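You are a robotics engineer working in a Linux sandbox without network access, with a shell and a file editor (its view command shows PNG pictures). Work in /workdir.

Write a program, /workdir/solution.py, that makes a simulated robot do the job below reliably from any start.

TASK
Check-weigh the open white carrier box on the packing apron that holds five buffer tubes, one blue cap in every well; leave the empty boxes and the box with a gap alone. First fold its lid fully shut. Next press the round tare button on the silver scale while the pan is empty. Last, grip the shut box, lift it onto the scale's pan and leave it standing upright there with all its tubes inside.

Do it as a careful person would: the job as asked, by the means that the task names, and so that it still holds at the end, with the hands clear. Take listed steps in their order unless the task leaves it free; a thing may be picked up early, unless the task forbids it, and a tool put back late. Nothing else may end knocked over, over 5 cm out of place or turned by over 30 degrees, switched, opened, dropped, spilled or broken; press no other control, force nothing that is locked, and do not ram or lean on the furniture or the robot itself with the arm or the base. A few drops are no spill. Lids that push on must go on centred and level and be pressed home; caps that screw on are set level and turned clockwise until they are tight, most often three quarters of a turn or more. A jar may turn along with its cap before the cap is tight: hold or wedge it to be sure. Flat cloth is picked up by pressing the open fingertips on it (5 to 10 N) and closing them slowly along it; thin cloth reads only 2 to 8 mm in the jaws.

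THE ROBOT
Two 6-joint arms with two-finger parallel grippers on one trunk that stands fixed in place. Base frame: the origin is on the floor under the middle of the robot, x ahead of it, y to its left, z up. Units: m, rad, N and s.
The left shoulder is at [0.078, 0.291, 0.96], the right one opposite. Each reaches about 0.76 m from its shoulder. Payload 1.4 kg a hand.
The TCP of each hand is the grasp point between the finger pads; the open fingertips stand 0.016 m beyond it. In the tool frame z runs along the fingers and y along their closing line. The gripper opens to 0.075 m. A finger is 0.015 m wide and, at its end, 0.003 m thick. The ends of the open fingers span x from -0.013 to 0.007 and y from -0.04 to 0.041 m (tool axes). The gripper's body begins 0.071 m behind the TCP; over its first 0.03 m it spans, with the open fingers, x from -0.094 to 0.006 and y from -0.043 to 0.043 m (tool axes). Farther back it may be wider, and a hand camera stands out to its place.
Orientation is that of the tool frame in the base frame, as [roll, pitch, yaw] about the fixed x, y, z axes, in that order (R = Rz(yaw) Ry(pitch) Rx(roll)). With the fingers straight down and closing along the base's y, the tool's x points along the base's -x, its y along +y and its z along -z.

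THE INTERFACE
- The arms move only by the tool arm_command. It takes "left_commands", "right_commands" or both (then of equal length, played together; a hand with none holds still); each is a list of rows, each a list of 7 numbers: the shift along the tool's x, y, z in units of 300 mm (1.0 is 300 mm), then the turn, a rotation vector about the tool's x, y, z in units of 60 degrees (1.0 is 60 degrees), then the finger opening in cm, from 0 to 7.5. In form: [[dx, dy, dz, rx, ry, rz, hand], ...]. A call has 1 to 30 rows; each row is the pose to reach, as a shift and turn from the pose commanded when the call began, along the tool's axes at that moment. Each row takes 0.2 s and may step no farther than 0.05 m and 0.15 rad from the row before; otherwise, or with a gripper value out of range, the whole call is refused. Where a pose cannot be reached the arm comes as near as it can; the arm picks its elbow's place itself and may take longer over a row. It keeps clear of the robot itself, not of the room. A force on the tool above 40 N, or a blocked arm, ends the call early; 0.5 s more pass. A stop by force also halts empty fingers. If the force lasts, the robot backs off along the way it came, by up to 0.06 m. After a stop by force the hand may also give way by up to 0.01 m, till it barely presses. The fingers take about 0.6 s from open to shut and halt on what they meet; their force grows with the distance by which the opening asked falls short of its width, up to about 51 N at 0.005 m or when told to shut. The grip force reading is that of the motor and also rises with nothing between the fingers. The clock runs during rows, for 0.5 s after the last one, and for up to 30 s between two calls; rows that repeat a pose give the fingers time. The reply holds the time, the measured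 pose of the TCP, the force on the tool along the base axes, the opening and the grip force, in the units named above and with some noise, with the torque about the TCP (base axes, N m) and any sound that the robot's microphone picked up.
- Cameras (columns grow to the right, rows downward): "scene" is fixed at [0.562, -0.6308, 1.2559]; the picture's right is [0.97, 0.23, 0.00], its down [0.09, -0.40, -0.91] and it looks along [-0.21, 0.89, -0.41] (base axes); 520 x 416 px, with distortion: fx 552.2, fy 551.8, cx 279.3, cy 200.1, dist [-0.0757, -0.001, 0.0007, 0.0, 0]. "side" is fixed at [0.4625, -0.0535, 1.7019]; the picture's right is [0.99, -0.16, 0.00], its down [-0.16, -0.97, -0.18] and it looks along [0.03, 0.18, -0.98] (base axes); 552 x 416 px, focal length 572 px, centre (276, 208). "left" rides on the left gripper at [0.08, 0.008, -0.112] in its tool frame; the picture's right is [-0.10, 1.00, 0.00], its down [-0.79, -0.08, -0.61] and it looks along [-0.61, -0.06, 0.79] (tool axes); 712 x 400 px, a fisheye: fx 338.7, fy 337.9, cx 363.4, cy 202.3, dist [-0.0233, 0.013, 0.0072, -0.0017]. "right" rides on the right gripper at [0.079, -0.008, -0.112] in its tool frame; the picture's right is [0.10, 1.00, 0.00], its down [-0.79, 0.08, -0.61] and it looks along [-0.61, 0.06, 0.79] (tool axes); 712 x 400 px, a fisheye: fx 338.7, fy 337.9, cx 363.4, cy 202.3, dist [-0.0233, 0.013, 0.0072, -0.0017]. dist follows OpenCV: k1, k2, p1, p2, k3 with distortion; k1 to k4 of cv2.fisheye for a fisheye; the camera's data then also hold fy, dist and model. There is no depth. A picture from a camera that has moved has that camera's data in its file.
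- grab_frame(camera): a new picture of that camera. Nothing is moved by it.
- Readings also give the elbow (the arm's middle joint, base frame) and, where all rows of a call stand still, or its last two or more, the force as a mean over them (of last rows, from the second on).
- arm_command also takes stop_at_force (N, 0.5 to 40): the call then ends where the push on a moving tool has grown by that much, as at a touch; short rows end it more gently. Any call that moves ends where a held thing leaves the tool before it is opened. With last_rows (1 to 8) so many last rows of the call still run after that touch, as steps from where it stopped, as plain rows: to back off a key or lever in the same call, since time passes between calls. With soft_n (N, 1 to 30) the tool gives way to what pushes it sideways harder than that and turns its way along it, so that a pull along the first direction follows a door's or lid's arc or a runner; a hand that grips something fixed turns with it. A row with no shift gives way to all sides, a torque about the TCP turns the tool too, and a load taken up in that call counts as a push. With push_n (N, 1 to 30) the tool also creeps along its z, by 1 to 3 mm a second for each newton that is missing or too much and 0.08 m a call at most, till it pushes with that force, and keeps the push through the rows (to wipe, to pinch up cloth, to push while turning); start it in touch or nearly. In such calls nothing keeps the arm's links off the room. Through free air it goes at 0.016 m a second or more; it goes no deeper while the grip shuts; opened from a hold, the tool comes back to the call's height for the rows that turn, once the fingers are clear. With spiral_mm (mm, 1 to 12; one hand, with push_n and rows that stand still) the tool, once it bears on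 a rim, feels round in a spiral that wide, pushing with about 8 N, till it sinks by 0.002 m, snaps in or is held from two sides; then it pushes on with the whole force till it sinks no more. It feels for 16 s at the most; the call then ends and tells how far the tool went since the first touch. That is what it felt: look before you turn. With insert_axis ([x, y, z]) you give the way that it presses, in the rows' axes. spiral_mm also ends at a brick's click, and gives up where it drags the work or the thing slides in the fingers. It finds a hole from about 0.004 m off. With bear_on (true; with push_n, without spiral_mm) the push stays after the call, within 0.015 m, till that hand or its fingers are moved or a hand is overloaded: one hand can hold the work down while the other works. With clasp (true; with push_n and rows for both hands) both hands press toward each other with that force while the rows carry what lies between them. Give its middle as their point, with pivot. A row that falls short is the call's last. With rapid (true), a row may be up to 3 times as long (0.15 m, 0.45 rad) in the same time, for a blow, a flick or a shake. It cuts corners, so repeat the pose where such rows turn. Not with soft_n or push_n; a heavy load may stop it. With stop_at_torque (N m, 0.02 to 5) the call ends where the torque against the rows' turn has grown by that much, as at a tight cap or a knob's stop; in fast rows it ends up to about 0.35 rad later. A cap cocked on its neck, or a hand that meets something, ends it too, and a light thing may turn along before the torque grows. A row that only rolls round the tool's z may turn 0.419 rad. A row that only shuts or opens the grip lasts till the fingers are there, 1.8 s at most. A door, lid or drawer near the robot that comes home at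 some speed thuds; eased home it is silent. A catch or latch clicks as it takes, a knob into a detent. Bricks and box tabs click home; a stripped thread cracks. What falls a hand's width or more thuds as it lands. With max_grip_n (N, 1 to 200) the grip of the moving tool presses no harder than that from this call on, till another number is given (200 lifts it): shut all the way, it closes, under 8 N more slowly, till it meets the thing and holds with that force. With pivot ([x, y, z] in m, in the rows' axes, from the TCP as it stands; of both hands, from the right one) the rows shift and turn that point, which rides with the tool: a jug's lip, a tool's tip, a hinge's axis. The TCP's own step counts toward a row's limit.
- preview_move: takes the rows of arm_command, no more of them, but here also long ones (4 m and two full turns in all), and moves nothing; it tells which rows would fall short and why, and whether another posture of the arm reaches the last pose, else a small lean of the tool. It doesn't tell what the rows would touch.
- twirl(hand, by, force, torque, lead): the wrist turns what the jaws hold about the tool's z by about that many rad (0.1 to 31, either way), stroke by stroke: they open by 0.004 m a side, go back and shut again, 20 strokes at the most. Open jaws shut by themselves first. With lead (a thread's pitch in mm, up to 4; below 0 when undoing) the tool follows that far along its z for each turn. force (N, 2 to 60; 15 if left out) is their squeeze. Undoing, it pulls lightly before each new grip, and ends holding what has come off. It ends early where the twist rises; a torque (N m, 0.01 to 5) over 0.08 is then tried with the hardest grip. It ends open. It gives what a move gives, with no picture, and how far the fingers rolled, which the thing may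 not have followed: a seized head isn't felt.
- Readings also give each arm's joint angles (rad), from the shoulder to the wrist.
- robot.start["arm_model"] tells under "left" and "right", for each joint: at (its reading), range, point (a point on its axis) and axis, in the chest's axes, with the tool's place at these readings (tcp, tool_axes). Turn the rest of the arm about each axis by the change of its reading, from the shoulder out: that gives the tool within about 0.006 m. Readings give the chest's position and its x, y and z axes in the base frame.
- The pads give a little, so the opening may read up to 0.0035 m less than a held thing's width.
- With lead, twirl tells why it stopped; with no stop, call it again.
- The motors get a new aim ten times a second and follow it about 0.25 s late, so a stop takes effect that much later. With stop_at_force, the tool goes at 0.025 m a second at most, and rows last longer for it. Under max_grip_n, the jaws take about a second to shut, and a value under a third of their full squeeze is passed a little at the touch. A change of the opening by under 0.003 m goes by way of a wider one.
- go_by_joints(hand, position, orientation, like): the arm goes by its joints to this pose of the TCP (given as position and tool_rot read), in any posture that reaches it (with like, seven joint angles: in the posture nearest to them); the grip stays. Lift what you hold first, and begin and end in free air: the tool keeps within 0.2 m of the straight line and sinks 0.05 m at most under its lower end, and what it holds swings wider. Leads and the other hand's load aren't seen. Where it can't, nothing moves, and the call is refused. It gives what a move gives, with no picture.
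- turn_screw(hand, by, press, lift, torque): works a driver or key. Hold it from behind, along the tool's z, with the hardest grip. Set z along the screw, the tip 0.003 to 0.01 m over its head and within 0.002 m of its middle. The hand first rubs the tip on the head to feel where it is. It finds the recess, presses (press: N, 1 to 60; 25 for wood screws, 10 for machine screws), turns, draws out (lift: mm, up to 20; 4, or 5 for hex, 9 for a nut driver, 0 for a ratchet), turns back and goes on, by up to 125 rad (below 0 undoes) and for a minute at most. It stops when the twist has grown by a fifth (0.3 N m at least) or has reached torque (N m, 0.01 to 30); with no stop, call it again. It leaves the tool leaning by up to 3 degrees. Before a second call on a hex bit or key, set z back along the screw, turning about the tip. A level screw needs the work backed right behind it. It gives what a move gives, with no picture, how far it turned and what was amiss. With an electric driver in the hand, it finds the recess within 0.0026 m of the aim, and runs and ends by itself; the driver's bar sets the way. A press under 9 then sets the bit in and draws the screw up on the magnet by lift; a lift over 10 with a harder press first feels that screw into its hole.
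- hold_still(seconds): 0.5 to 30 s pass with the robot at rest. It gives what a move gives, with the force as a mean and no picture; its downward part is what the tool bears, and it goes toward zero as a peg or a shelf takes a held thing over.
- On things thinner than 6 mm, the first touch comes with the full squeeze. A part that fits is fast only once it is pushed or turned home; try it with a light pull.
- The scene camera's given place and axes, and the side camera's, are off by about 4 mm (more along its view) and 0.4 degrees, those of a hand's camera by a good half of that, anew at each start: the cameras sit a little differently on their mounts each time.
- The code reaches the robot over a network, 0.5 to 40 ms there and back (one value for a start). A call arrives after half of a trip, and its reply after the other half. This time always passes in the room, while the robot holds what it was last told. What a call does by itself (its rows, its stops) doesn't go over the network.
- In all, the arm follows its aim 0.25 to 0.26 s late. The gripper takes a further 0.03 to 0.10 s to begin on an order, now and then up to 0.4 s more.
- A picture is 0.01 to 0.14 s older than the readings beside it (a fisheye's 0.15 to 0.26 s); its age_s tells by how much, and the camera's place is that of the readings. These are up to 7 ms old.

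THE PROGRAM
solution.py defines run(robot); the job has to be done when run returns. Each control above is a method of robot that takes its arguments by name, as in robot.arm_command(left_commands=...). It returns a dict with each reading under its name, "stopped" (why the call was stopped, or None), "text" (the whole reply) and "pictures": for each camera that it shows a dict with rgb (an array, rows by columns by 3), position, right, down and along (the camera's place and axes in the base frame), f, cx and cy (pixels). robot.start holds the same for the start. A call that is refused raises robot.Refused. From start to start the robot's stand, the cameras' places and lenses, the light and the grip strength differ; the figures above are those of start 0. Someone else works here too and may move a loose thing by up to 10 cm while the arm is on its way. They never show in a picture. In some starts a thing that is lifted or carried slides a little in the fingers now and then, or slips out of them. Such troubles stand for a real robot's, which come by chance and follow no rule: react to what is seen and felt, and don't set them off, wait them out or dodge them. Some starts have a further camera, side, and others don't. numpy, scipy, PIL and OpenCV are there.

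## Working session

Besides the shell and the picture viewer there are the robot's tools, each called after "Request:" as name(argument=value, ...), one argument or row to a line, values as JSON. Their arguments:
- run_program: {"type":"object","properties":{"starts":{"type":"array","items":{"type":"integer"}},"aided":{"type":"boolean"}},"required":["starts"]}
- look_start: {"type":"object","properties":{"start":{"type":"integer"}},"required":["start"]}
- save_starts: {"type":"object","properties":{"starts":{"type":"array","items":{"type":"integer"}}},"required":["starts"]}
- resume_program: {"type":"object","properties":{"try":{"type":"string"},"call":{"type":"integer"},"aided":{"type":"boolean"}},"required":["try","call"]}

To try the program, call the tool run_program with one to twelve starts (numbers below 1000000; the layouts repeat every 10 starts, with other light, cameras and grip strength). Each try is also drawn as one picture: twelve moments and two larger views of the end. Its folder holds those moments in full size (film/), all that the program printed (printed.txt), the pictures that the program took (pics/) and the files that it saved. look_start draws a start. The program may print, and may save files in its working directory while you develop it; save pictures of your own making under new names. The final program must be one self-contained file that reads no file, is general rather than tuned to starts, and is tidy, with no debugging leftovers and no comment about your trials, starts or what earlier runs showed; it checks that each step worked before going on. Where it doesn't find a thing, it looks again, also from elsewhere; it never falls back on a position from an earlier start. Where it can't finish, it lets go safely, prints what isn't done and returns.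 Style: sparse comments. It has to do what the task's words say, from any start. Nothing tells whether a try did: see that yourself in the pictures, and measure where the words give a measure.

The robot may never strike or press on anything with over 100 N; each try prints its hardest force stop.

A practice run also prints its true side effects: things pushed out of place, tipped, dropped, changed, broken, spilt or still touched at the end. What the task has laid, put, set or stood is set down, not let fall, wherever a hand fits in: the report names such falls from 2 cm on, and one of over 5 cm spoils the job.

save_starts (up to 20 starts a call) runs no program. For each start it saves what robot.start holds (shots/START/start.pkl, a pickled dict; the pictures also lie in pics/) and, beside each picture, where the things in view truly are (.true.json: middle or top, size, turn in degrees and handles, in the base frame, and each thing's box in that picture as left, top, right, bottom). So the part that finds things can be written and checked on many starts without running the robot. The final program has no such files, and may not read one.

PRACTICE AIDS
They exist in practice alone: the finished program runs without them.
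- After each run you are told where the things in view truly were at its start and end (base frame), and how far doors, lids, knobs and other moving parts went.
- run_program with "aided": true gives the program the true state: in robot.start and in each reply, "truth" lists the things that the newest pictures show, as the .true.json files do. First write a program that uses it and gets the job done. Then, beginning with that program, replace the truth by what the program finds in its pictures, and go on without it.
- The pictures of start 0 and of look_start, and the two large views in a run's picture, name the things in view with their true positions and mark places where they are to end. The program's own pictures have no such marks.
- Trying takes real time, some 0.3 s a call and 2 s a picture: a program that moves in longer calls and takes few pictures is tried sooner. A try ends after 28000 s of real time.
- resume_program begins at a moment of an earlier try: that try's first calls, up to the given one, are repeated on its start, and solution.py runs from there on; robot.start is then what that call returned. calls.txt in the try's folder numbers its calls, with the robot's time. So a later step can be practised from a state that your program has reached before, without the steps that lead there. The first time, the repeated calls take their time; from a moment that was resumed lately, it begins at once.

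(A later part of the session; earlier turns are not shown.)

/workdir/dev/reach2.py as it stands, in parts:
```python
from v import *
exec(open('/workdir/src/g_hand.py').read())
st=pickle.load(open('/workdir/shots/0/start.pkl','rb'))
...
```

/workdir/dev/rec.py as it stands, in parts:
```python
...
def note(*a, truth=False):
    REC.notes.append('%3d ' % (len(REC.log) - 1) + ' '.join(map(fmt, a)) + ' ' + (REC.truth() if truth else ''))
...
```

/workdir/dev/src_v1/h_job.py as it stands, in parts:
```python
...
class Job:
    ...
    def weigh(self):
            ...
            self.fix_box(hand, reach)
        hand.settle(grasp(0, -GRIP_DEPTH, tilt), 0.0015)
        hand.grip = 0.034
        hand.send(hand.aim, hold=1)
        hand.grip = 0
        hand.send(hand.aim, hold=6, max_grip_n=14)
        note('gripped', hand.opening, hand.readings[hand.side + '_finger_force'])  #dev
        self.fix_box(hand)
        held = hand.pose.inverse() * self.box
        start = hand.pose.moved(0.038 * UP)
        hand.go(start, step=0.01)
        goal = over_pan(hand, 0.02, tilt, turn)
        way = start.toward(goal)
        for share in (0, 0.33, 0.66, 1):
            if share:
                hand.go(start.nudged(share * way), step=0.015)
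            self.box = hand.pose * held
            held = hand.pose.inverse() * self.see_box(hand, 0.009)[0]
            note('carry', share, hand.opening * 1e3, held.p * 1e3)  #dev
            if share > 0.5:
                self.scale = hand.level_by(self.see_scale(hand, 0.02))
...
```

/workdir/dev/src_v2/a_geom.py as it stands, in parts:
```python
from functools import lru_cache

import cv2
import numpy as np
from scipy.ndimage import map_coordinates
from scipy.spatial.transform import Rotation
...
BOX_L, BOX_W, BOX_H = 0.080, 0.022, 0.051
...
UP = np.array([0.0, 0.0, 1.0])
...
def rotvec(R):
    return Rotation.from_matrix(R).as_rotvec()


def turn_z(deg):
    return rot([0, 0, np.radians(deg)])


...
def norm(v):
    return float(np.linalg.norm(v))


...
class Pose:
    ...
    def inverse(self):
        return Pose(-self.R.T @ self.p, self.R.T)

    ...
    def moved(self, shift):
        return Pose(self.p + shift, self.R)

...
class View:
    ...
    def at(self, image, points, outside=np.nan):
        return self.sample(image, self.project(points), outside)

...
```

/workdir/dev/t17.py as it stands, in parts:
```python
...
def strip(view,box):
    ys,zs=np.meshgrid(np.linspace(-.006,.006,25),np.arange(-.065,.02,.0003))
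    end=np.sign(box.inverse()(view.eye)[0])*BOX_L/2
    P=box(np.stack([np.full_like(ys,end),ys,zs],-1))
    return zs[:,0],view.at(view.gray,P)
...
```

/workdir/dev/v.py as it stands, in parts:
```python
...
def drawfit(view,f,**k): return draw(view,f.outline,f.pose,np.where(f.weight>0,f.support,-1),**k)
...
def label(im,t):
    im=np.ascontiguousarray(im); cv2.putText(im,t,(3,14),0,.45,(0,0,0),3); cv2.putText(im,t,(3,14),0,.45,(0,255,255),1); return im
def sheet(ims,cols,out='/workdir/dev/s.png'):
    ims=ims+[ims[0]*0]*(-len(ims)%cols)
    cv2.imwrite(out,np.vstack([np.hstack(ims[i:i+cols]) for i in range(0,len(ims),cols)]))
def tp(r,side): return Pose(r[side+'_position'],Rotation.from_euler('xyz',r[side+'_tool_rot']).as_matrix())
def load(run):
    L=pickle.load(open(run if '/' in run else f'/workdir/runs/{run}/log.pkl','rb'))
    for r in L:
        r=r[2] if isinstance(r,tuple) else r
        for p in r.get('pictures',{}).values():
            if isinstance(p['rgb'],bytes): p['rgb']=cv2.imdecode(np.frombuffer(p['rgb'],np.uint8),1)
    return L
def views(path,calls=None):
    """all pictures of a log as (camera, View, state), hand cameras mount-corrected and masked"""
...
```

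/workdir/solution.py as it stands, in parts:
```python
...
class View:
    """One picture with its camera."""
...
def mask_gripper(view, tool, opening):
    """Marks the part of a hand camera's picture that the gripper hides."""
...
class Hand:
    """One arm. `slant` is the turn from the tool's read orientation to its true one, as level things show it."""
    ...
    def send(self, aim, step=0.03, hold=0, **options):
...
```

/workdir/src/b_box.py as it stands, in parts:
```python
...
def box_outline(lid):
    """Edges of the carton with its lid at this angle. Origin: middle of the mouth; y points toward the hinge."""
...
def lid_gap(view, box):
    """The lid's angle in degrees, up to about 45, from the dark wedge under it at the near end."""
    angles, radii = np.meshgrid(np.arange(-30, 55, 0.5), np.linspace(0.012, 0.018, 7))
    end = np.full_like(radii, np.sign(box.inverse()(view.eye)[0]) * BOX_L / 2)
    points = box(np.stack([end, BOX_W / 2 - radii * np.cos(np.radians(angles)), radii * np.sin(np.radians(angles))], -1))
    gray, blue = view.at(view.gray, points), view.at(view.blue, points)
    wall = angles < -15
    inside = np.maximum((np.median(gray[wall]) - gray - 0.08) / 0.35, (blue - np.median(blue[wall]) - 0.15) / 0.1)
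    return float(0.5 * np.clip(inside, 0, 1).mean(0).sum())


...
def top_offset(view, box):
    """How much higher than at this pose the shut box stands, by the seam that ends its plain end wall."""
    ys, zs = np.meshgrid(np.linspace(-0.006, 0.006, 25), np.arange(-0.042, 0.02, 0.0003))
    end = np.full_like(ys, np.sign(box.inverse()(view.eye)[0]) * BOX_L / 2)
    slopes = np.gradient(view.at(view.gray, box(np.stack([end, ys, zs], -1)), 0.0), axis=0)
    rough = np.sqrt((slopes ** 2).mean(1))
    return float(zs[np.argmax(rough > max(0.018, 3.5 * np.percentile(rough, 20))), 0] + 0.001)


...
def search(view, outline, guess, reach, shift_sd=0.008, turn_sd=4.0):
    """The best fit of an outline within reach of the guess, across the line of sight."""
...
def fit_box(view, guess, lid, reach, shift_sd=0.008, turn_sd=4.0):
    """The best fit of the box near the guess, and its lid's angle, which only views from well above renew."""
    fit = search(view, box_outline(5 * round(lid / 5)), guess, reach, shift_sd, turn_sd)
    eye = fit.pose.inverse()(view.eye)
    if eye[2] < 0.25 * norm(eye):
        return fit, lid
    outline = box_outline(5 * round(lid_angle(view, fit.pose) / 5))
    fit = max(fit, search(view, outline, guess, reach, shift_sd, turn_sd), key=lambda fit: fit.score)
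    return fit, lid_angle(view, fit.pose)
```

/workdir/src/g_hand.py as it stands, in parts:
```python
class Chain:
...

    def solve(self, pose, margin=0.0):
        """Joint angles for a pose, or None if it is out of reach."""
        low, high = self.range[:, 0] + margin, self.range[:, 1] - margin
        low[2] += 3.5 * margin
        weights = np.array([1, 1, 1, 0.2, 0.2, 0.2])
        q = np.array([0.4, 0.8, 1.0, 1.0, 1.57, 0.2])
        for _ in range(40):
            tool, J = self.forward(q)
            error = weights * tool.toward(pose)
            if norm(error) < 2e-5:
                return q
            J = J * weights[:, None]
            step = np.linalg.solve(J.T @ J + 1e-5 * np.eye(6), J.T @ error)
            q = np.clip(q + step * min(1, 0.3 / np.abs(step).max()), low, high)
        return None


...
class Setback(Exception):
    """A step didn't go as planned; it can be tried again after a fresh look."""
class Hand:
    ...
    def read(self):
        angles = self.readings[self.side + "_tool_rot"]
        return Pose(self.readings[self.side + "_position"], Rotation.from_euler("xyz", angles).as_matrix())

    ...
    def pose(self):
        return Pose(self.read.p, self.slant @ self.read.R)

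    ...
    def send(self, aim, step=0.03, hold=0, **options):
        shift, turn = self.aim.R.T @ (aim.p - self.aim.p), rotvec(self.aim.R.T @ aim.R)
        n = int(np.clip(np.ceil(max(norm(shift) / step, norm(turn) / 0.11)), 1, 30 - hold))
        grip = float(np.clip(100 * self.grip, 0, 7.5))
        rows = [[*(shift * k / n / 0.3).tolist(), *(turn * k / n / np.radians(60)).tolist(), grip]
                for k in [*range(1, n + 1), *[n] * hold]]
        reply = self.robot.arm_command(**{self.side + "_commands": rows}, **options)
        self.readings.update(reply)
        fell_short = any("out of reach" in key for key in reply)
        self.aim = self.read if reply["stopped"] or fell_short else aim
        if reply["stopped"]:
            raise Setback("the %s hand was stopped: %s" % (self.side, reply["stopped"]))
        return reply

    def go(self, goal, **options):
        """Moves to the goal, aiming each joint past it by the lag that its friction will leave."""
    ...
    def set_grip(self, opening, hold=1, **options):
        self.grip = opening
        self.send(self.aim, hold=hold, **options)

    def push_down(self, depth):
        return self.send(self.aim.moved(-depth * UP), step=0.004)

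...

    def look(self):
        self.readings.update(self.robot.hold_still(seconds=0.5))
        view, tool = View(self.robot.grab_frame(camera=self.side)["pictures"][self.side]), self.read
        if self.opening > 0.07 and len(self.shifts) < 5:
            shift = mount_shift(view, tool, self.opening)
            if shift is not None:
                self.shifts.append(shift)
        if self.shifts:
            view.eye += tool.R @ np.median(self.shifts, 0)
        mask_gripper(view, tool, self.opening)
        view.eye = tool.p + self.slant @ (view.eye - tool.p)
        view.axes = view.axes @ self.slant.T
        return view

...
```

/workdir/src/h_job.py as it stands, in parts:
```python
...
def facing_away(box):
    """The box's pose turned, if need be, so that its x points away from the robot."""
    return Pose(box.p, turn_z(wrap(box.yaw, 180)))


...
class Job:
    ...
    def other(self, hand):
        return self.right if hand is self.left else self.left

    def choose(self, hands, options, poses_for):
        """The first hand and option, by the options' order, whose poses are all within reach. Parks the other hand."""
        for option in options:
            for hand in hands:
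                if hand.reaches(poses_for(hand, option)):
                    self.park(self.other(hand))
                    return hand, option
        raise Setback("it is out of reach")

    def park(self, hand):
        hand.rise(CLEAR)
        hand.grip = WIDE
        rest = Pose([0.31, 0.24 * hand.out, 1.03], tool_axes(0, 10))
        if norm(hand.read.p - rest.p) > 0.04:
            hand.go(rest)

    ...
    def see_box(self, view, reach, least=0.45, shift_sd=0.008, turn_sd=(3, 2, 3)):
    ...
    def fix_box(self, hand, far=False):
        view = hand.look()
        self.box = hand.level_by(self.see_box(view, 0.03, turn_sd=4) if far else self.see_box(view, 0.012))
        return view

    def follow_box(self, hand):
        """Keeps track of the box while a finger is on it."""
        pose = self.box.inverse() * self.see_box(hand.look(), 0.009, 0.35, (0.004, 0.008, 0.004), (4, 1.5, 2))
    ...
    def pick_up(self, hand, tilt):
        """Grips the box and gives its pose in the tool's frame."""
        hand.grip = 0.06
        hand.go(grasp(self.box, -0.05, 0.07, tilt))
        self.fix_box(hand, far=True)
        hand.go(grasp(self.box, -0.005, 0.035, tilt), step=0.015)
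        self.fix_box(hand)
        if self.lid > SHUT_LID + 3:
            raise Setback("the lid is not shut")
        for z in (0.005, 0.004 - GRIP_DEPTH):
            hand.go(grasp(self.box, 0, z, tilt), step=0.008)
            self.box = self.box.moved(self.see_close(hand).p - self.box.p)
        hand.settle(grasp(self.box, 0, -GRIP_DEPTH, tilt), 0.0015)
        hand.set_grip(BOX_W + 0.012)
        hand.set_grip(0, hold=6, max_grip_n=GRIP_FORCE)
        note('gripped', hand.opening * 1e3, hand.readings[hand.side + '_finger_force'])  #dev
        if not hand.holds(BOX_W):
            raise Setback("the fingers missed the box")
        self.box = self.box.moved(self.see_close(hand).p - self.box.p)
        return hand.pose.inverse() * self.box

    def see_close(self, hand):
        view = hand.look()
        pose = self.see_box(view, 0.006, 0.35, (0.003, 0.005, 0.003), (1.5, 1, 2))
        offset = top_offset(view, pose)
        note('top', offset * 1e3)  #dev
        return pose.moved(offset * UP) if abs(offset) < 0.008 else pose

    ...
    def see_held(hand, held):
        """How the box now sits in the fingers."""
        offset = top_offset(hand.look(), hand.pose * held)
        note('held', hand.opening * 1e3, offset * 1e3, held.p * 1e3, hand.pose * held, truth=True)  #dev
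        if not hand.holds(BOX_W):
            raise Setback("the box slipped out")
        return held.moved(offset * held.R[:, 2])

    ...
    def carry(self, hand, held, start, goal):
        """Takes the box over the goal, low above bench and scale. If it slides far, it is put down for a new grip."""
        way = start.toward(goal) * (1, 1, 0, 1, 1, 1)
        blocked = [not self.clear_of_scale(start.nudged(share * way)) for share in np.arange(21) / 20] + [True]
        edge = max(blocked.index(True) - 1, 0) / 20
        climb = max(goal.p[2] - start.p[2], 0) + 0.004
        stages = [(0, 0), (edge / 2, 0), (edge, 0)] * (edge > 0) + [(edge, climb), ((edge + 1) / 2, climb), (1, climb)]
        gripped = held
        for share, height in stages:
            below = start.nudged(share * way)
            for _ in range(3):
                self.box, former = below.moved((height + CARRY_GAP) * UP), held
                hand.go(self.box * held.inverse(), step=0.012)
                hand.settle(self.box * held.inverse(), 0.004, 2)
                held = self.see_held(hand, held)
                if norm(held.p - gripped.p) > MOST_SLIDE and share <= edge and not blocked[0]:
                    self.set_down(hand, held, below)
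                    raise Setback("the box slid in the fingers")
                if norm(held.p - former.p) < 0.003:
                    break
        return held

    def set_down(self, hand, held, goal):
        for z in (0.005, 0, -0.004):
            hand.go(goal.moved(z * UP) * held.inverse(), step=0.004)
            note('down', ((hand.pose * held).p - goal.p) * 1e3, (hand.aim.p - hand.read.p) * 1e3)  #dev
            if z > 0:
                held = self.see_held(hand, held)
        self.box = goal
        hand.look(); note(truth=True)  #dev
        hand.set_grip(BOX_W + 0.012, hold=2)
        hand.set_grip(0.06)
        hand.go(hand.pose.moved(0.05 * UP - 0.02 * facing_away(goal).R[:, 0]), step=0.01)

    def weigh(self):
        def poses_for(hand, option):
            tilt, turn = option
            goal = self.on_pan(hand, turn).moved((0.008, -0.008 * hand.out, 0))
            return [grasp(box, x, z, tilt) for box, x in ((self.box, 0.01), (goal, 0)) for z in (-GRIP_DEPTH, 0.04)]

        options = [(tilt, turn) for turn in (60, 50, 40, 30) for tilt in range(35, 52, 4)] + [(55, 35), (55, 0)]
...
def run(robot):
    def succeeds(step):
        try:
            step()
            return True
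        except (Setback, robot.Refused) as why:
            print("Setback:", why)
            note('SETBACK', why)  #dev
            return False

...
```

View /workdir/dev/s.png

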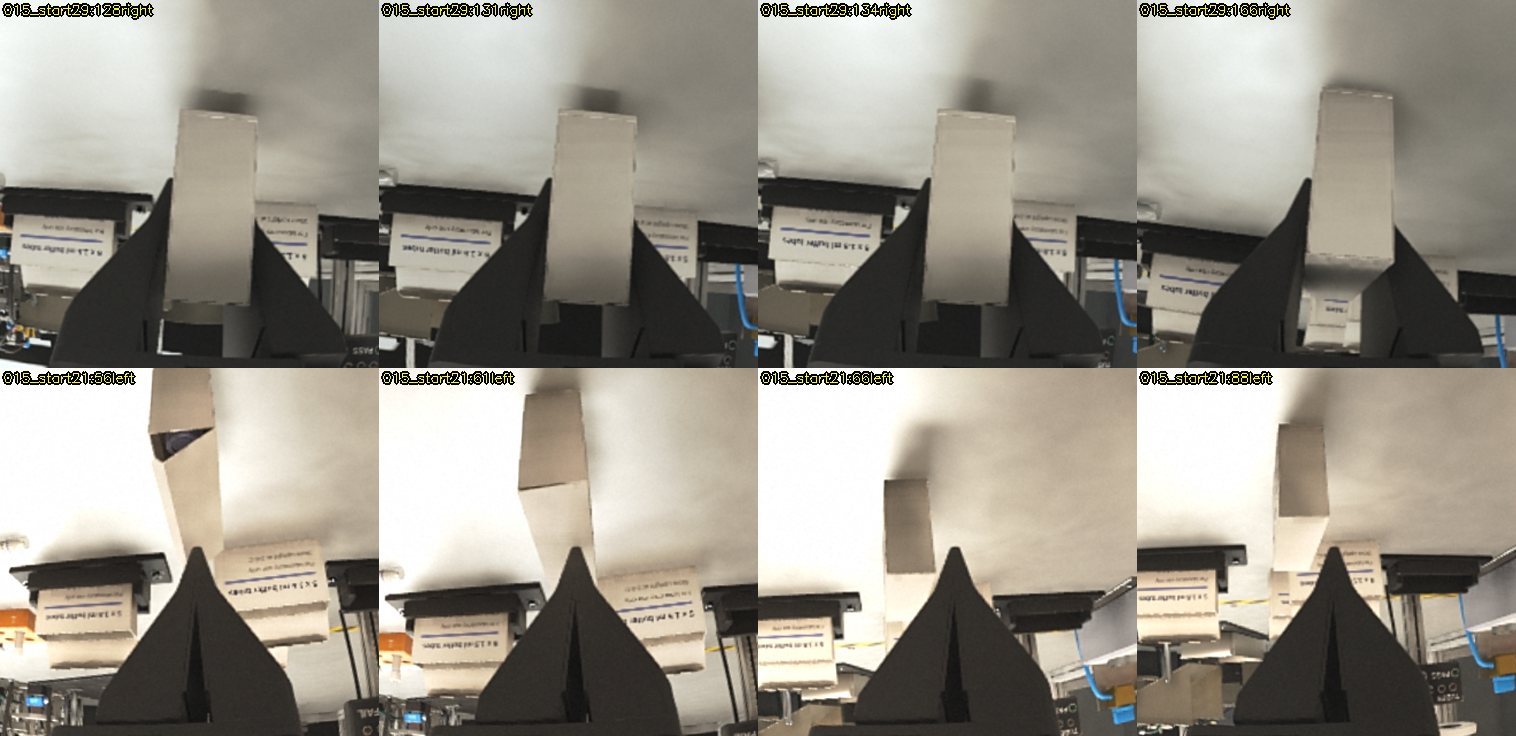

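```bash
cd /workdir/dev && python - <<'E'
from v import *
np.set_printoptions(precision=2)
for run,a,b in (('015_start21',46,92),('015_start19',46,92)):
  L=load(run); print(run)
  for c in range(a,b):
    n,kw,r=L[c]
    if n=='hold_still' or [k for k in r if 'reach' in k]: print(c,n,np.array(r['left_position'])*1e3,np.array(r['left_joint angles'])[[0,1,3,4,5,6]],np.array(r['left_force']),[k for k in r if 'reach' in k])
E
sed -n '/tuck/,/tare/p' ../runs/015_start19/notes.txt | grep box | cut -c1-120
```

```text
015_start21
49 hold_still [507.9  54.9 924. ] [0.62 0.76 1.04 0.99 2.15 0.87] [-6.4  5.7 -2.5] []
52 hold_still [517.5  58.  920.5] [0.54 0.84 0.89 1.04 1.84 0.45] [-4.1  3.  -0.9] []
55 hold_still [553.3  58.2 892.5] [0.49 1.1  0.49 1.19 1.8  0.42] [ 9.1 -5.4  2.5] []
60 hold_still [549.4  58.7 884.3] [0.5  1.03 0.67 1.07 1.8  0.42] [ 3.4 -1.8  3.6] []
65 hold_still [506.5  51.6 913.1] [0.61 0.71 1.17 0.84 2.06 0.73] [-7.8  6.8 -2. ] []
70 hold_still [ 421.7  250.2 1019.9] [ 0.15  0.31  1.29  1.29  1.6  -0.03] [-2.   0.3 -1.5] []
73 hold_still [508.4  40.1 919.5] [0.56 0.82 0.92 1.02 1.82 0.48] [-6.7  2.7 -1.8] []
76 hold_still [554.4  52.5 900.4] [0.51 1.07 0.54 1.14 1.83 0.42] [ 5. -3.  2.] []
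82 hold_still [554.4  52.  892.1] [0.51 1.01 0.69 1.03 1.84 0.42] [-1.   1.2  0.5] []
87 hold_still [513.1  50.4 924.6] [0.62 0.68 1.21 0.78 2.1  0.71] [-7.9  7.4 -2.4] []
015_start19
46 hold_still [513.4  46.2 922.2] [0.64 0.66 1.27 0.71 2.17 0.83] [ 4.1 -3.   1.5] []
49 hold_still [516.7  49.9 935.3] [0.56 0.65 1.21 0.75 1.88 0.51] [-3.6  1.9 -2.5] []
52 hold_still [550.4  53.4 905.2] [0.52 0.78 1.09 0.72 1.85 0.47] [-4.2  2.6  0.1] []
57 hold_still [548.6  51.5 896.6] [0.52 0.8  1.09 0.72 1.85 0.48] [ 1.8 -0.6  1.5] []
60 hold_still [548.4  52.  892.4] [0.52 0.8  1.11 0.71 1.85 0.48] [ 1.3 -0.6  1.2] []
63 hold_still [550.   51.3 890.9] [0.52 0.8  1.12 0.69 1.85 0.48] [ 2.3 -1.4  2. ] []
66 hold_still [550.7  50.8 888.5] [0.52 0.8  1.13 0.67 1.85 0.48] [ 3.  -2.3  1.8] []
69 hold_still [552.9  50.2 887.2] [0.52 0.8  1.14 0.65 1.85 0.48] [ 3.6 -2.8  2.9] []
74 hold_still [511.1  43.  918.6] [0.62 0.68 1.23 0.76 2.08 0.79] [ 2.7 -2.  -0.6] []
79 hold_still [ 308.5  240.5 1033. ] [ 0.21 -0.02  1.62  1.39  1.59  0.21] [ 2.6 -1.4  0.5] []
82 hold_still [ 308.4  240.5 1033. ] [ 0.21 -0.02  1.62  1.39  1.59  0.21] [ 2.4 -0.6  1.1] []
85 hold_still [ 308.3  240.5 1032.9] [ 0.21 -0.02  1.62  1.39  1.59  0.21] [ 2.2 -1.1  0.7] []
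88 hold_still [ 308.3  240.5 1032.9] [ 0.21 -0.02  1.62  1.39  1.59  0.21] [ 3.  -0.4  1.1] []
 50 box 0.71 lid 34.7 d [ 3.2  1.9 -3.1] [-0.8 -0.5  0.4] | lid 38.5 [550  48 845] 0 0
 53 box 0.65 lid 35.9 d [-0.9 -2.   1.3] [ 0.1  0.5 -0.1] | lid 38.5 [550  48 845] 0 0
 58 box 0.63 lid 34.9 d [-1.2 -1.5  0.1] [0.5 0.5 0. ] | lid 37.0 [550  48 845] 0 0
 61 box 0.75 lid 22.1 d [-1.9 -0.5  1.9] [ 0.6 -0.9 -0.2] | lid 22.4 [550  48 845] 0 0
 64 box 0.73 lid 16.2 d [-0.7 -0.8  1.7] [ 0.7 -0.9 -0.2] | lid 16.3 [552  48 845] 0 0
 67 box 0.71 lid 5.5 d [ 0.1 -0.6  2.4] [ 0.6 -1.6 -0.3] | lid 5.5 [553  48 845] 0 0
 70 box 0.68 lid 0.00 d [ 1.8 -1.6  3.9] [ 0.3 -3.  -0.7] | lid -0.0 [555  47 845] 0 0
 75 box 0.80 lid 0.00 d [-1.2  4.   2.2] [ 0.8  0.1 -0.1] | lid -0.0 [552  50 845] 0 0
```

```bash
cd /workdir/dev && python - <<'E'
from v import *
np.set_printoptions(precision=3)
V={st['call']:(v,st) for n,v,st in views('/workdir/runs/015_start21/log.pkl',[50,53,56,61,66,71,74,77,83,88]) if n=='left'}
L=load('015_start21')
for c in list(range(54,67))+list(range(75,89)):
    n,kw,r=L[c]
    if 'left_position' in r: print(c,n[:4],len(kw.get('left_commands',[])),r['t'],(np.array(r['left_position'])*1e3).round(1),np.degrees(r['left_tool_rot']).round(1),np.array(r['left_joint angles'])[[0,1,3,4,5,6]])
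ims=[]
for c,(v,st) in V.items():
    T=tp(st,'left'); b=min((x for x in st['truth'] if x['name']=='carrier box'),key=lambda x:x['centre'][0]); P=Pose(np.add(b['centre'],(0,0,.026)),turn_z(b['yaw']))
    lid=40 if c<60 else 0
    fits=[search(v,box_outline(lid),P.moved((dx,0,dz)),.03,.012,5) for dx in(-.02,0,.02) for dz in (0,.03)]; f=max(fits,key=lambda f:f.score)
    E=P*f.pose.inverse(); Tt=E*T
    print(c,f'{f.score:.2f}','tool err',((Tt.p-T.p)*1e3).round(1),np.degrees(rotvec(E.R)).round(1))
    ims.append(label(drawfit(v,f,size=240,k=1),str(c)))
sheet(ims,5)
E
```

```text
54 arm_ 5 51.4 [550.3  59.6 895.6] [176.4  23.7 177.4] [0.494 1.094 0.503 1.196 1.803 0.421]
55 hold 0 52.4 [553.3  58.2 892.5] [176.6  24.1 177.5] [0.494 1.105 0.494 1.185 1.803 0.421]
57 arm_ 2 53.6 [559.3  53.9 903.8] [179.   27.8 178.3] [0.494 1.004 0.661 1.044 1.798 0.419]
58 arm_ 4 55.0 [548.8  58.9 885.3] [176.9  24.1 177.5] [0.496 1.037 0.658 1.087 1.799 0.422]
59 arm_ 2 55.9 [549.3  58.7 884.4] [177.   24.3 177.6] [0.496 1.03  0.672 1.075 1.799 0.422]
60 hold 0 56.9 [549.4  58.7 884.3] [177.   24.4 177.6] [0.496 1.031 0.672 1.073 1.801 0.422]
62 arm_ 3 58.3 [551.1  57.6 883. ] [177.4  25.2 177.8] [0.496 1.012 0.716 1.033 1.801 0.422]
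63 arm_ 5 59.8 [542.7  62.5 894.2] [175.5  21.6 177.1] [0.496 1.112 0.466 1.251 1.801 0.422]
64 arm_ 4 61.1 [510.5  49.  910.9] [ 176.5   36.2 -168.3] [0.611 0.728 1.157 0.836 2.061 0.728]
65 hold 0 62.2 [506.5  51.6 913.1] [ 176.1   35.9 -168.5] [0.611 0.714 1.171 0.843 2.061 0.728]
75 arm_ 5 78.7 [549.7  55.  897. ] [175.3  25.1 176.8] [0.51  1.072 0.546 1.161 1.833 0.424]
76 hold 0 79.7 [554.4  52.5 900.4] [175.9  26.4 177.1] [0.511 1.068 0.543 1.141 1.834 0.424]
78 arm_ 2 80.9 [554.2  52.2 893.1] [176.3  27.5 176.9] [0.511 1.004 0.702 1.026 1.834 0.419]
79 arm_ 2 81.8 [555.6  50.5 897.8] [176.4  28.1 176.9] [0.515 1.007 0.677 1.037 1.838 0.419]
80 arm_ 2 82.7 [554.8  51.5 895.6] [176.2  27.5 176.8] [0.513 1.018 0.667 1.049 1.838 0.419]
81 arm_ 2 83.9 [554.3  51.9 891.9] [176.1  27.4 176.8] [0.513 1.011 0.693 1.03  1.838 0.419]
82 hold 0 84.9 [554.4  52.  892.1] [176.1  27.5 176.8] [0.513 1.011 0.693 1.03  1.838 0.419]
84 arm_ 3 86.3 [555.2  51.4 887.9] [176.3  27.8 176.9] [0.513 1.004 0.723 1.    1.838 0.419]
85 arm_ 5 87.8 [551.3  53.4 911.9] [175.3  25.9 176.4] [0.513 1.107 0.421 1.236 1.838 0.419]
86 arm_ 4 89.2 [515.9  48.3 922.5] [ 177.3   39.7 -168. ] [0.618 0.693 1.192 0.778 2.096 0.712]
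87 hold 0 90.2 [513.1  50.4 924.6] [ 177.2   39.7 -168.1] [0.618 0.679 1.21  0.778 2.096 0.712]
50 0.74 tool err [-4.4 -7.8  6.8] [-3.5 -3.6  1.2]
53 0.72 tool err [-6.4 -7.7  8.7] [-3.4 -4.   0.6]
56 0.65 tool err [-3.7 -8.2 16.2] [-4.1 -5.6  1.1]
61 0.70 tool err [-3.2 -6.8  2.4] [-2.2 -0.8  1.6]
66 0.61 tool err [-27.6   8.1 -23.9] [-0.4  0.5  3. ]
71 0.58 tool err [ 1.7 -2.4  9.9] [-1.3 -4.2  1.5]
74 0.61 tool err [-4.9 -6.5  8.3] [-3.4 -3.5  1.2]
77 0.72 tool err [-7.2 -6.3  6.9] [-3.2 -2.2  1.3]
83 0.77 tool err [-5.8 -5.6  6.3] [-3.1 -1.9  1.4]
88 0.69 tool err [-21.5   4.5 -16.9] [-1.3 -0.8  1.1]
```

View /workdir/dev/s.png

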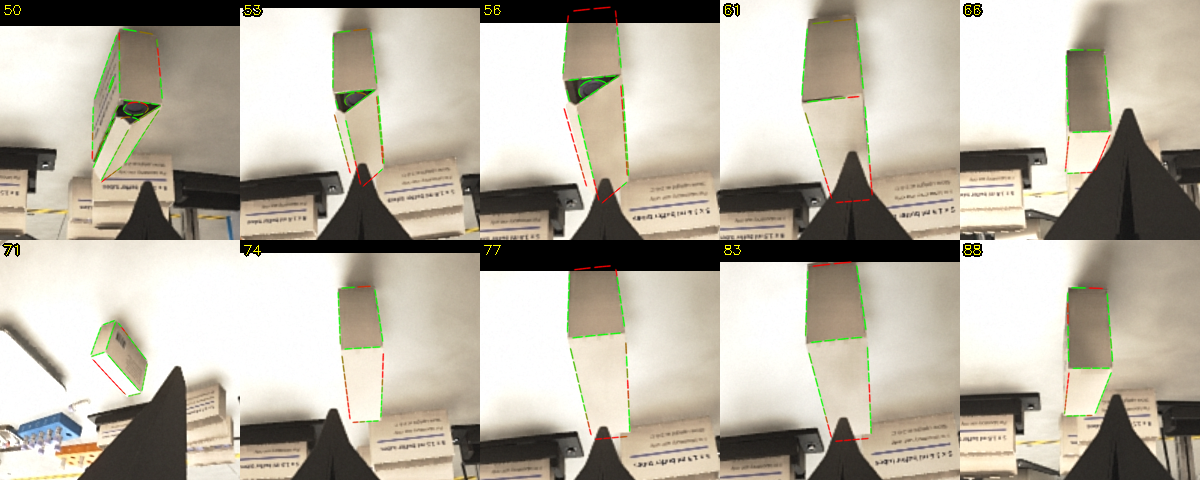

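```bash
cd /workdir && cat > dev/e10.py <<'E'
def run(robot):
    hand = Hand(robot, 'left', dict(robot.start)); hand.grip = 0
    P = Pose([.552, .048, .871], np.eye(3))
    def log():
        hand.readings.update(robot.hold_still(seconds=0.5))
        v, T = View(robot.grab_frame(camera='left')['pictures']['left']), hand.read
        mask_gripper(v, T, hand.opening)
        f = max((search(v, box_outline(0), P.moved((dx, 0, dz)), .03, .012, 5) for dx in (0, .02) for dz in (0, .03)), key=lambda f: f.score)
        E = P * f.pose.inverse()
        note(hand.readings['t'], f.score, ((E * T).p - T.p) * 1e3, np.degrees(rotvec(E.R)), T.p * 1e3, np.array(hand.readings['left_joint angles']) * 100, hand.readings['left_force'])
    for k in range(5): log()
    for d in ((0, 0, .01), (0, 0, -.01), (-.015, 0, 0), (.015, 0, 0), (.015, 0, 0), (-.015, 0, 0)):
        hand.send(hand.aim.moved(d), step=.005); log()
E
cat src/[a-g]_*.py dev/e10.py dev/rec.py > solution.py
```

```text
(no output)
```

Request:
resume_program(
  try="015_start21",
  call=64,
)

```text
start 21: the program ran to its end; ended at 86 s after 28 calls; force stops 0; side effects: none; picture: runs/016_start21/film.png
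truly, at the start (base frame, m): box lid middle [0.55, 0.067, 0.883], turned to 120.0 degrees (shut 0.0, open 115.0); check scale tare button middle [0.462, -0.195, 0.839], slid to -0.0 (shut 0.0, open 0.002); carrier box middle [0.55, 0.05, 0.845], turned 0.0 degrees; check scale pan top [0.538, -0.15, 0.838], turned -90.0 degrees; check scale middle [0.52, -0.15, 0.829], turned -90.0 degrees; packed small tube middle [0.52, 0.05, 0.845], turned 0.0 degrees; packed small tube middle [0.535, 0.05, 0.845], turned 37.0 degrees; packed small tube middle [0.55, 0.05, 0.845], turned 74.0 degrees; packed small tube middle [0.565, 0.05, 0.845], turned 111.0 degrees; packed small tube middle [0.58, 0.05, 0.845], turned 148.0 degrees; loose small tube middle [0.64, -0.102, 0.826], turned 1.0 degrees; racked small tube middle [0.669, -0.174, 0.846], turned -147.0 degrees; racked small tube middle [0.671, -0.2, 0.846], turned -124.0 degrees; racked small tube middle [0.672, -0.226, 0.846], turned -101.0 degrees; racked small tube middle [0.673, -0.252, 0.846], turned -78.0 degrees; racked small tube middle [0.675, -0.278, 0.846], turned -55.0 degrees
truly, at the end (base frame, m): box lid middle [0.552, 0.046, 0.871], turned to -0.0 degrees (shut 0.0, open 115.0); check scale tare button middle [0.462, -0.195, 0.839], slid to -0.0 (shut 0.0, open 0.002); carrier box middle [0.552, 0.048, 0.845], turned 0.0 degrees; check scale pan top [0.538, -0.15, 0.838], turned -90.0 degrees; packed small tube middle [0.522, 0.048, 0.845], turned 0.0 degrees; packed small tube middle [0.537, 0.048, 0.845], turned 37.0 degrees; packed small tube middle [0.552, 0.048, 0.845], turned 74.0 degrees; packed small tube middle [0.567, 0.048, 0.845], turned 111.0 degrees; packed small tube middle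 [0.582, 0.048, 0.845], turned 148.0 degrees; carrier box middle [0.685, 0.095, 0.845], turned -82.0 degrees; box lid middle [0.702, 0.097, 0.883], turned to 120.0 degrees (shut 0.0, open 115.0); check scale middle [0.52, -0.15, 0.829], turned -90.0 degrees; loose small tube middle [0.64, -0.102, 0.826], turned 1.0 degrees; carrier box middle [0.7, -0.05, 0.851], turned -90.0 degrees; box lid middle [0.717, -0.05, 0.889], turned to 120.0 degrees (shut 0.0, open 115.0); top drawer middle [0.492, 0.09, 0.655], slid to 0.0 (shut 0.0, open 0.34)
truly, parts that move: box lid turns from 0 (shut) to 115 (open) degrees: 120 at the start, 120 to 120 on the way, 120 at the end; check scale tare button slides from 0 (shut) to 2 (open) mm: -0 at the start, -0 to -0 on the way, -0 at the end; box lid turns from 0 (shut) to 115 (open) degrees: 120 at the start, 120 to 120 on the way, 120 at the end; box lid turns from 0 (shut) to 115 (open) degrees: 120 at the start, 120 to 120 on the way, 120 at the end; top drawer slides from 0 (shut) to 340 (open) mm: 0 at the start, 0 to 0 on the way, 0 at the end; check button slides from 0 (shut) to 4 (open) mm: -0 at the start, -0 to -0 on the way, -0 at the end; box lid turns from 0 (shut) to 115 (open) degrees: 120 at the start, 120 to 120 on the way, 120 at the end; box lid turns from 0 (shut) to 115 (open) degrees: 117.3 at the start, 6.4 to 117.3 on the way, 6.4 at the end
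```

```bash
cd /workdir && cat runs/016_start21/notes.txt; sed -n '60,68p' runs/015_start21/calls.txt | cut -c1-200
```

```text
  2 62.2 0.64 [-26.9  10.  -24.9] [-0.4  0.7  1.3] [506.4  51.6 913.1] [ 61.1  71.4   0.  117.1  84.3 206.1  72.8] (-7.4 7.9 -2.6) 
  4 63.8 0.84 [-4.5 -6.   7.6] [-4.  -3.9  1.2] [508.1  50.6 915.7] [ 61.1  71.4   0.  116.4  84.5 206.1  72.8] (-7.8 6.9 -2.1) 
  6 65.4 0.85 [-4.4 -5.9  7.5] [-4.  -3.9  1.1] [508.1  50.5 915.8] [ 61.1  71.4   0.  116.2  84.5 206.1  72.8] (-6.9 6.5 -1.4) 
  8 66.9 0.89 [-4.4 -5.8  7.4] [-4.  -3.9  1.1] [508.2  50.5 915.8] [ 61.1  71.4   0.  116.2  84.5 206.1  72.8] (-6.5 5.7 -2.3) 
 10 68.5 0.86 [-4.1 -5.7  7.2] [-4.1 -4.   1.1] [508.3  50.4 915.9] [ 61.1  71.4   0.  116.2  84.5 206.1  72.8] (-7.7 6.2 -2.0) 
 13 71.2 0.86 [-4.2 -5.9  6.9] [-4.  -4.   1.2] [508.8  49.9 924.6] [ 61.1  72.4   0.  110.8  89.7 206.1  72.8] (-3.5 4.0 -1.1) 
 16 73.9 0.88 [-4.4 -6.6  8. ] [-4.  -3.8  1.1] [510.2  48.8 920.6] [ 61.1  72.4   0.  112.4  87.1 206.1  73. ] (-0.10 0.80 1.9) 
 19 76.8 0.82 [-4.3 -6.7  7.3] [-4.  -3.9  1.3] [494.2  50.7 905.7] [ 62.7  69.6   0.  122.2  84.1 206.6  74.7] (4.4 -3.1 1.1) 
 22 79.8 0.86 [-5.8 -8.2  7.8] [-4.  -3.9  0.9] [508.   49.2 915.6] [ 61.4  72.1   0.  115.   85.3 206.8  73.5] (-5.4 4.4 -1.5) 
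 25 82.7 0.86 [-4.8 -7.5  7. ] [-4.  -4.2  0.8] [523.4  50.1 915.3] [ 59.7  78.    0.  105.2  88.5 206.8  71.7] (-5.9 3.5 -1.8) 
 28 85.6 0.86 [-3.9 -6.   7.1] [-3.8 -3.9  1.3] [509.6  51.9 905.7] [ 60.9  75.    0.  113.4  86.6 206.8  72.8] (5.3 -3.8 0.00) 
60 56.9 s hold_still
61 56.9 s grab_frame
62 58.3 s arm_command
63 59.8 s arm_command
64 61.1 s arm_command
65 62.2 s hold_still
66 62.2 s grab_frame
67 63.9 s arm_command
68 66.5 s arm_command
```

```bash
cd /workdir; cd dev && cat > t19.py <<'E'
from v import *
rows=[]
for f in sorted(glob.glob(f'/workdir/runs/{sys.argv[1]}_*/log.pkl')):
    L=pickle.load(open(f,'rb')); st=dict(L[0][2])
    for c in range(1,len(L)-1):
        n,kw,r=L[c]
        if n=='arm_command' and L[c+1][0]=='hold_still':
            s='left' if 'left_commands' in kw else 'right'; h=L[c+1][2]
            q0,q1=np.array(st[s+'_joint angles']),np.array(r[s+'_joint angles'])
            k=len(kw[s+'_commands'])
            rows.append((norm(np.subtract(h[s+'_position'],r[s+'_position']))*1e3,abs(q1-q0)[[0,1,3]].max()/k,min(q0[3],q1[3]),q1[3],k,norm(np.subtract(st[s+'_position'],r[s+'_position']))*1e3/k,f.split('/')[-2],c))
        st.update(r)
A=np.array([r[:6] for r in rows]); print(len(A),'pct',np.percentile(A[:,0],[50,75,90,95,99]))
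for lo,hi in((0,.6),(.6,.8),(.8,.9),(.9,1),(1,1.2),(1.2,3)):
    print('q4',lo,hi,end=': ')
    for a,b in((0,.02),(.02,.04),(.04,.07),(.07,1)):
        m=(A[:,3]>=lo)&(A[:,3]<hi)&(A[:,1]>=a)&(A[:,1]<b)
        print(f'[{a}-{b}] n={m.sum()}',np.percentile(A[m,0],[50,90,100]) if m.any() else '',end='  ')
    print()
for r in sorted(rows)[::-1][:14]: print(np.round(r[:6],2).tolist(),r[6:])
E
python t19.py '01[45]'
```

```text
881 pct [0.1 0.3 0.7 1.2 3.1]
q4 0 0.6: [0-0.02] n=1 [1.9 1.9 1.9]  [0.02-0.04] n=0   [0.04-0.07] n=0   [0.07-1] n=5 [3.3 5.6 6.3]  
q4 0.6 0.8: [0-0.02] n=13 [0.1 0.5 1.4]  [0.02-0.04] n=3 [0.2 0.2 0.2]  [0.04-0.07] n=3 [0.6 2.7 3.3]  [0.07-1] n=9 [0.1 0.6 1.6]  
q4 0.8 0.9: [0-0.02] n=12 [0.1 0.3 0.3]  [0.02-0.04] n=3 [0.2 0.2 0.2]  [0.04-0.07] n=10 [0.2 0.3 0.3]  [0.07-1] n=4 [0.4 1.  1.3]  
q4 0.9 1: [0-0.02] n=52 [0.1 0.5 1.5]  [0.02-0.04] n=3 [0.2 0.3 0.3]  [0.04-0.07] n=17 [0.2 1.  1.9]  [0.07-1] n=11 [0.2 0.5 3.8]  
q4 1 1.2: [0-0.02] n=132 [0.1 0.4 3. ]  [0.02-0.04] n=26 [0.1 0.5 0.8]  [0.04-0.07] n=35 [0.2 0.5 1.2]  [0.07-1] n=18 [0.3 4.4 5.4]  
q4 1.2 3: [0-0.02] n=301 [0.1 0.6 4.8]  [0.02-0.04] n=85 [0.2 0.7 2.8]  [0.04-0.07] n=83 [0.1 0.4 2. ]  [0.07-1] n=55 [0.3 1.1 1.9]  
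[6.32, 0.07, 0.55, 0.55, 5.0, 9.87] ('015_start21', 75)
[5.38, 0.2, 0.78, 1.19, 2.0, 21.57] ('015_start26', 47)
[5.25, 0.17, 0.47, 1.16, 4.0, 9.68] ('015_start21', 64)
[4.78, 0.02, 1.31, 1.33, 3.0, 10.0] ('015_start25', 12)
[4.54, 0.08, 0.5, 0.5, 5.0, 8.24] ('015_start21', 54)
[4.08, 0.19, 0.42, 1.19, 4.0, 9.33] ('015_start21', 86)
[3.85, 0.11, 0.64, 0.98, 3.0, 14.12] ('015_start21', 11)
[3.31, 0.11, 0.5, 0.5, 3.0, 20.13] ('014_start6', 157)
[3.26, 0.06, 0.63, 0.63, 7.0, 17.82] ('015_start21', 8)
[3.09, 0.08, 0.56, 0.56, 3.0, 19.67] ('014_start16', 150)
[3.04, 0.01, 1.2, 1.2, 1.0, 4.1] ('015_start24', 44)
[2.79, 0.03, 1.62, 1.62, 5.0, 11.68] ('014_start15', 106)
[2.51, 0.03, 1.29, 1.42, 5.0, 8.58] ('015_start27', 98)
[2.4, 0.23, 0.59, 1.04, 2.0, 23.96] ('015_start21', 48)
```

```bash
cd /workdir && cat > dev/ed.py <<'E'
import re
class Ed:
    def __init__(s,p): s.p='/workdir/src/'+p; s.t=open(s.p).read()
    def rep(s,a,b):
        assert s.t.count(a)==1,(s.t.count(a),a); s.t=s.t.replace(a,b); return s
    def swap(s,name,new,ind='    '):
        m=re.search(r'^(%s@\w+(\(.*?\))?\n)?%sdef %s\(.*?(?=^%s(def |@)|^def |^class |^@|\Z)'%(ind,ind,name,ind),s.t,re.S|re.M); assert m,name
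        g=m.group(0); tail=g[len(g.rstrip('\n'))+1:]
        s.t=s.t[:m.start()]+(new.strip('\n')+'\n'+tail if new else '')+s.t[m.end():]; return s
    def save(s): open(s.p,'w').write(s.t)
E
cd dev && python - <<'E'
from ed import Ed
e=Ed('b_box.py')
e.rep("gray, blue = view.at(view.gray, points), view.at(view.blue, points)","gray, blue = view.at(view.gray, points, 0.0), view.at(view.blue, points, 0.0)")
e.rep("""    slopes = np.gradient(view.at(view.gray, box(np.stack([end, ys, zs], -1)), 0.0), axis=0)
    rough = np.sqrt((slopes ** 2).mean(1))
    return float(zs[np.argmax(rough > max(0.018, 3.5 * np.percentile(rough, 20))), 0] + 0.001)""",
"""    slopes = np.gradient(view.at(view.gray, box(np.stack([end, ys, zs], -1)), 0.0), axis=0)
    rough = np.sqrt(((slopes - median_filter(slopes, (15, 1))) ** 2).mean(1))
    return float(zs[np.argmax(rough > max(0.016, 4 * np.percentile(rough, 30))), 0] + 0.001)""")
e.rep("""    if eye[2] < 0.25 * norm(eye):
""","""    near_end = fit.pose((np.sign(eye[0]) * BOX_L / 2, 0, 0))
    if eye[2] < 0.25 * norm(eye) or view.at(view.free, [near_end], 0.0)[0] < 0.9:
""")
e.save()
Ed('a_geom.py').rep("import map_coordinates","import map_coordinates, median_filter").save()

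e=Ed('g_hand.py')
e.rep('''    def solve(self, pose, margin=0.0):
        """Joint angles for a pose, or None if it is out of reach."""
        low, high = self.range[:, 0] + margin, self.range[:, 1] - margin
        low[2] += 3.5 * margin
''','''    def solve(self, pose, margin=0.0):
        """Joint angles for a pose, or None if it is out of reach."""
        low, high = self.range[:, 0] + margin, self.range[:, 1] - margin
''')
e.swap('reaches','''
    def reaches(self, poses, bend):
        """Whether it reaches all poses with the elbow bent at least so far; near a straight elbow the arm sways."""
        angles = (self.chain.solve(Pose(pose.p, self.slant.T @ pose.R), 0.1) for pose in poses)
        return all(q is not None and q[2] > bend for q in angles)
''')
e.rep('''        n = int(np.clip(np.ceil(max(norm(shift) / step, norm(turn) / 0.11)), 1, 30 - hold))
''','''        first, last = self.chain.solve(self.aim), self.chain.solve(aim)
        swing = 0 if first is None or last is None else abs(last - first)[:3].max()
        n = int(np.clip(np.ceil(max(norm(shift) / step, norm(turn) / 0.11, swing / 0.06)), 1, 30 - hold))
''')
e.rep('''    def look(self):
        self.readings.update(self.robot.hold_still(seconds=0.5))
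''','''    def come_to_rest(self):
        for _ in range(8):
            former = self.read
            self.readings.update(self.robot.hold_still(seconds=0.5))
            if norm(self.read.p - former.p) < 0.001:
                return

    def look(self):
        self.come_to_rest()
''')
e.save()

e=Ed('h_job.py')
e.rep('''        for option in options:
            for hand in hands:
                if hand.reaches(poses_for(hand, option)):
                    self.park(self.other(hand))
                    return hand, option
''','''        for bend, option, hand in product((0.8, 0.55), options, hands):
            if hand.reaches(poses_for(hand, option), bend):
                self.park(self.other(hand))
                return hand, option
''')
e.rep('''            self.box = self.box.moved(self.see_close(hand).p - self.box.p)
        hand.settle''','''            view = hand.look()
            seen = self.see_box(view, 0.006, 0.35, (0.003, 0.005, 0.003), (1.5, 1, 2))
            self.box = self.box.moved(self.box.R[:, 1] * self.box.inverse()(seen.p)[1])
            note('top', top_offset(view, self.box) * 1e3)  #dev
            self.box = self.box.moved(np.clip(top_offset(view, self.box), -0.006, 0.006) * UP)
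        hand.settle''')
e.rep('''        self.box = self.box.moved(self.see_close(hand).p - self.box.p)
        return hand.pose.inverse() * self.box
''','''        held = hand.pose.inverse() * self.box
        held = self.see_held(hand, Pose(held.p * (1, 0, 1), held.R))
        self.box = self.box.moved(hand.pose(held.p) - self.box.p)
        return held
''')
e.swap('see_close','')
e.swap('set_down','''
    def set_down(self, hand, held, goal):
        """Lowers the box till the hand sinks no more, and lets go."""
        hand.go(goal.moved(0.004 * UP) * held.inverse(), step=0.004)
        heights = [hand.read.p[2]]
        while len(heights) < 3 or heights[-3] - heights[-1] > 0.0015:
            if len(heights) > 18:
                raise Setback("there is nothing under the box")
            hand.push_down(0.004)
            heights.append(hand.read.p[2])
            note('down', ((hand.pose * held).p - goal.p) * 1e3, (hand.aim.p - hand.read.p) * 1e3, truth=True)  #dev
        hand.push_down(-0.007)
        self.box = goal
        hand.look(); note(truth=True)  #dev
        hand.set_grip(BOX_W + 0.012, hold=2)
        hand.set_grip(0.06)
        hand.go(hand.pose.moved(0.05 * UP - 0.02 * facing_away(goal).R[:, 0]), step=0.01)
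''')
e.rep('''        except (Setback, robot.Refused) as why:
            print("Setback:", why)
            note('SETBACK', why)  #dev
''','''        except (Setback, robot.Refused, ValueError) as why:
            print("Setback:", why)
            note('SETBACK', why)  #dev
''')
e.save()
Ed('a_geom.py').rep("from functools import lru_cache\n","from functools import lru_cache\nfrom itertools import product\n").save()
E
./build.sh; cat > t20.py <<'E'
from v import *
import re
worst=[]
for d in sorted(glob.glob('/workdir/runs/01[45]_start*')):
    N=open(d+'/notes.txt').read().split('\n'); H={}
    for l in N:
        m=re.match(r'\s*(\d+) held \S+ (\S+) \[([^\]]*)\] \[([^\]]*)\]\[([^\]]*)\]',l)
        if m: H[int(m[1])]=(float(m[2]),np.array(m[3].split(),float)/1e3,np.radians(np.array(m[5].split(),float)))
    out=[]
    for n,v,st in views(d+'/log.pkl',list(H)):
        old,hp,rv=H[st['call']]; T=tp(st,n); box=Pose(T(hp),turn_z(np.degrees(rv[2])))
        # orientation relative to the read tool: same tilt about tool y as level
        y=T.R[:,1]; x=np.cross(y,UP); x/=norm(x); box=Pose(T(hp),np.c_[x,y,np.cross(x,y)])
        ys, zs = np.meshgrid(np.linspace(-0.006, 0.006, 25), np.arange(-0.042, 0.02, 0.0003))
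        end = np.full_like(ys, np.sign(box.inverse()(v.eye)[0]) * BOX_L / 2)
        s = np.gradient(v.at(v.gray, box(np.stack([end, ys, zs], -1)), 0.0), axis=0)
        r = np.sqrt(((s - median_filter(s, (15, 1))) ** 2).mean(1)); thr=max(0.016, 4 * np.percentile(r, 30)); i=np.argmax(r>thr)
        out.append(f"{top_offset(v,box)*1e3:.0f}/{r[:max(i-4,1)].max()*1e3:.0f}/{thr*1e3:.0f}/{r[i:i+6].max()*1e3:.0f}")
    print(d[-7:],' '.join(out))
E
python t20.py
```

```text
start12 0/4/16/75 0/5/16/122 1/8/16/92 0/4/16/82 -0/3/16/122 0/5/16/148 0/6/16/148
start13 -1/7/16/202 -2/6/16/236 -2/11/16/116 -2/6/16/137 -2/6/16/147 -1/8/17/149 -1/7/18/174
start14 2/3/16/80 1/4/16/102 2/5/16/120 2/3/16/127 2/3/16/135 1/3/16/191 -0/5/16/191
start15 -1/4/16/77 -1/6/16/71 -3/5/16/86 -1/3/16/106 -0/3/16/94 -0/3/16/186 -0/4/16/126
start16 3/5/16/163 2/5/16/63 3/5/16/111 3/5/16/165 2/6/16/205 3/5/16/108 2/6/16/138
start17 -0/6/16/63 -1/8/16/64 -15/8/24/47 -0/8/20/41 1/6/16/39 -1/6/16/44 -2/5/16/46 0/7/16/48
_start5 -1/6/16/68 -3/5/16/113 -1/5/16/120 -2/6/16/69 -1/4/16/98 -1/6/16/162 -1/5/16/168
_start6 3/6/16/197 3/6/16/93 3/6/16/152 3/6/16/120 3/7/16/163 4/8/19/251 2/8/19/279
start18 -3/4/16/88 -3/5/16/142 -3/5/16/99 -3/3/16/92 -9/3/16/129 -3/5/16/124 -3/4/16/91 -3/4/16/83
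start19 1/6/16/74 1/5/16/244 1/5/16/105 1/5/16/133 1/5/16/164 2/4/16/195 0/9/16/156
start20 -2/3/16/177 -1/4/16/54 -1/6/16/69 -1/3/16/114 -2/5/16/146 -1/5/16/72 -2/6/16/80
start21 
start22 1/8/23/114 1/10/24/94 0/10/26/111 1/9/23/137 0/9/20/136 0/11/26/178 0/9/25/164
start23 -1/5/16/146 -3/5/16/47 -1/6/16/134 -2/5/16/92 -2/6/16/118 -1/5/16/102 -2/5/16/210
start24 2/5/16/106 2/4/16/116 2/4/16/85 2/4/16/113 1/5/16/166 1/3/16/159 -0/6/16/134
start25 -1/8/20/100 -1/7/19/51 -1/9/22/61 -0/8/21/69 -1/9/21/85 -1/8/19/134 -0/10/19/160
start26 3/7/17/173 2/8/17/44 4/8/18/124 3/7/18/184 3/8/19/231 3/7/19/113 3/9/20/105
start27 -0/5/16/150 -1/6/16/138 -1/9/18/124 -1/6/16/164 -2/8/19/185 -3/7/16/168 1/6/16/223
start28 -3/9/24/72 -3/9/25/116 -3/9/23/108 -3/8/22/142 -3/9/24/111 -3/11/26/150 -2/11/22/171
start29 1/4/16/70 1/8/16/228 -39/3/16/117 2/6/16/36 0/4/16/36 1/4/16/44 1/3/16/39 1/4/16/62 1/3/16/80 0/3/16/73
```

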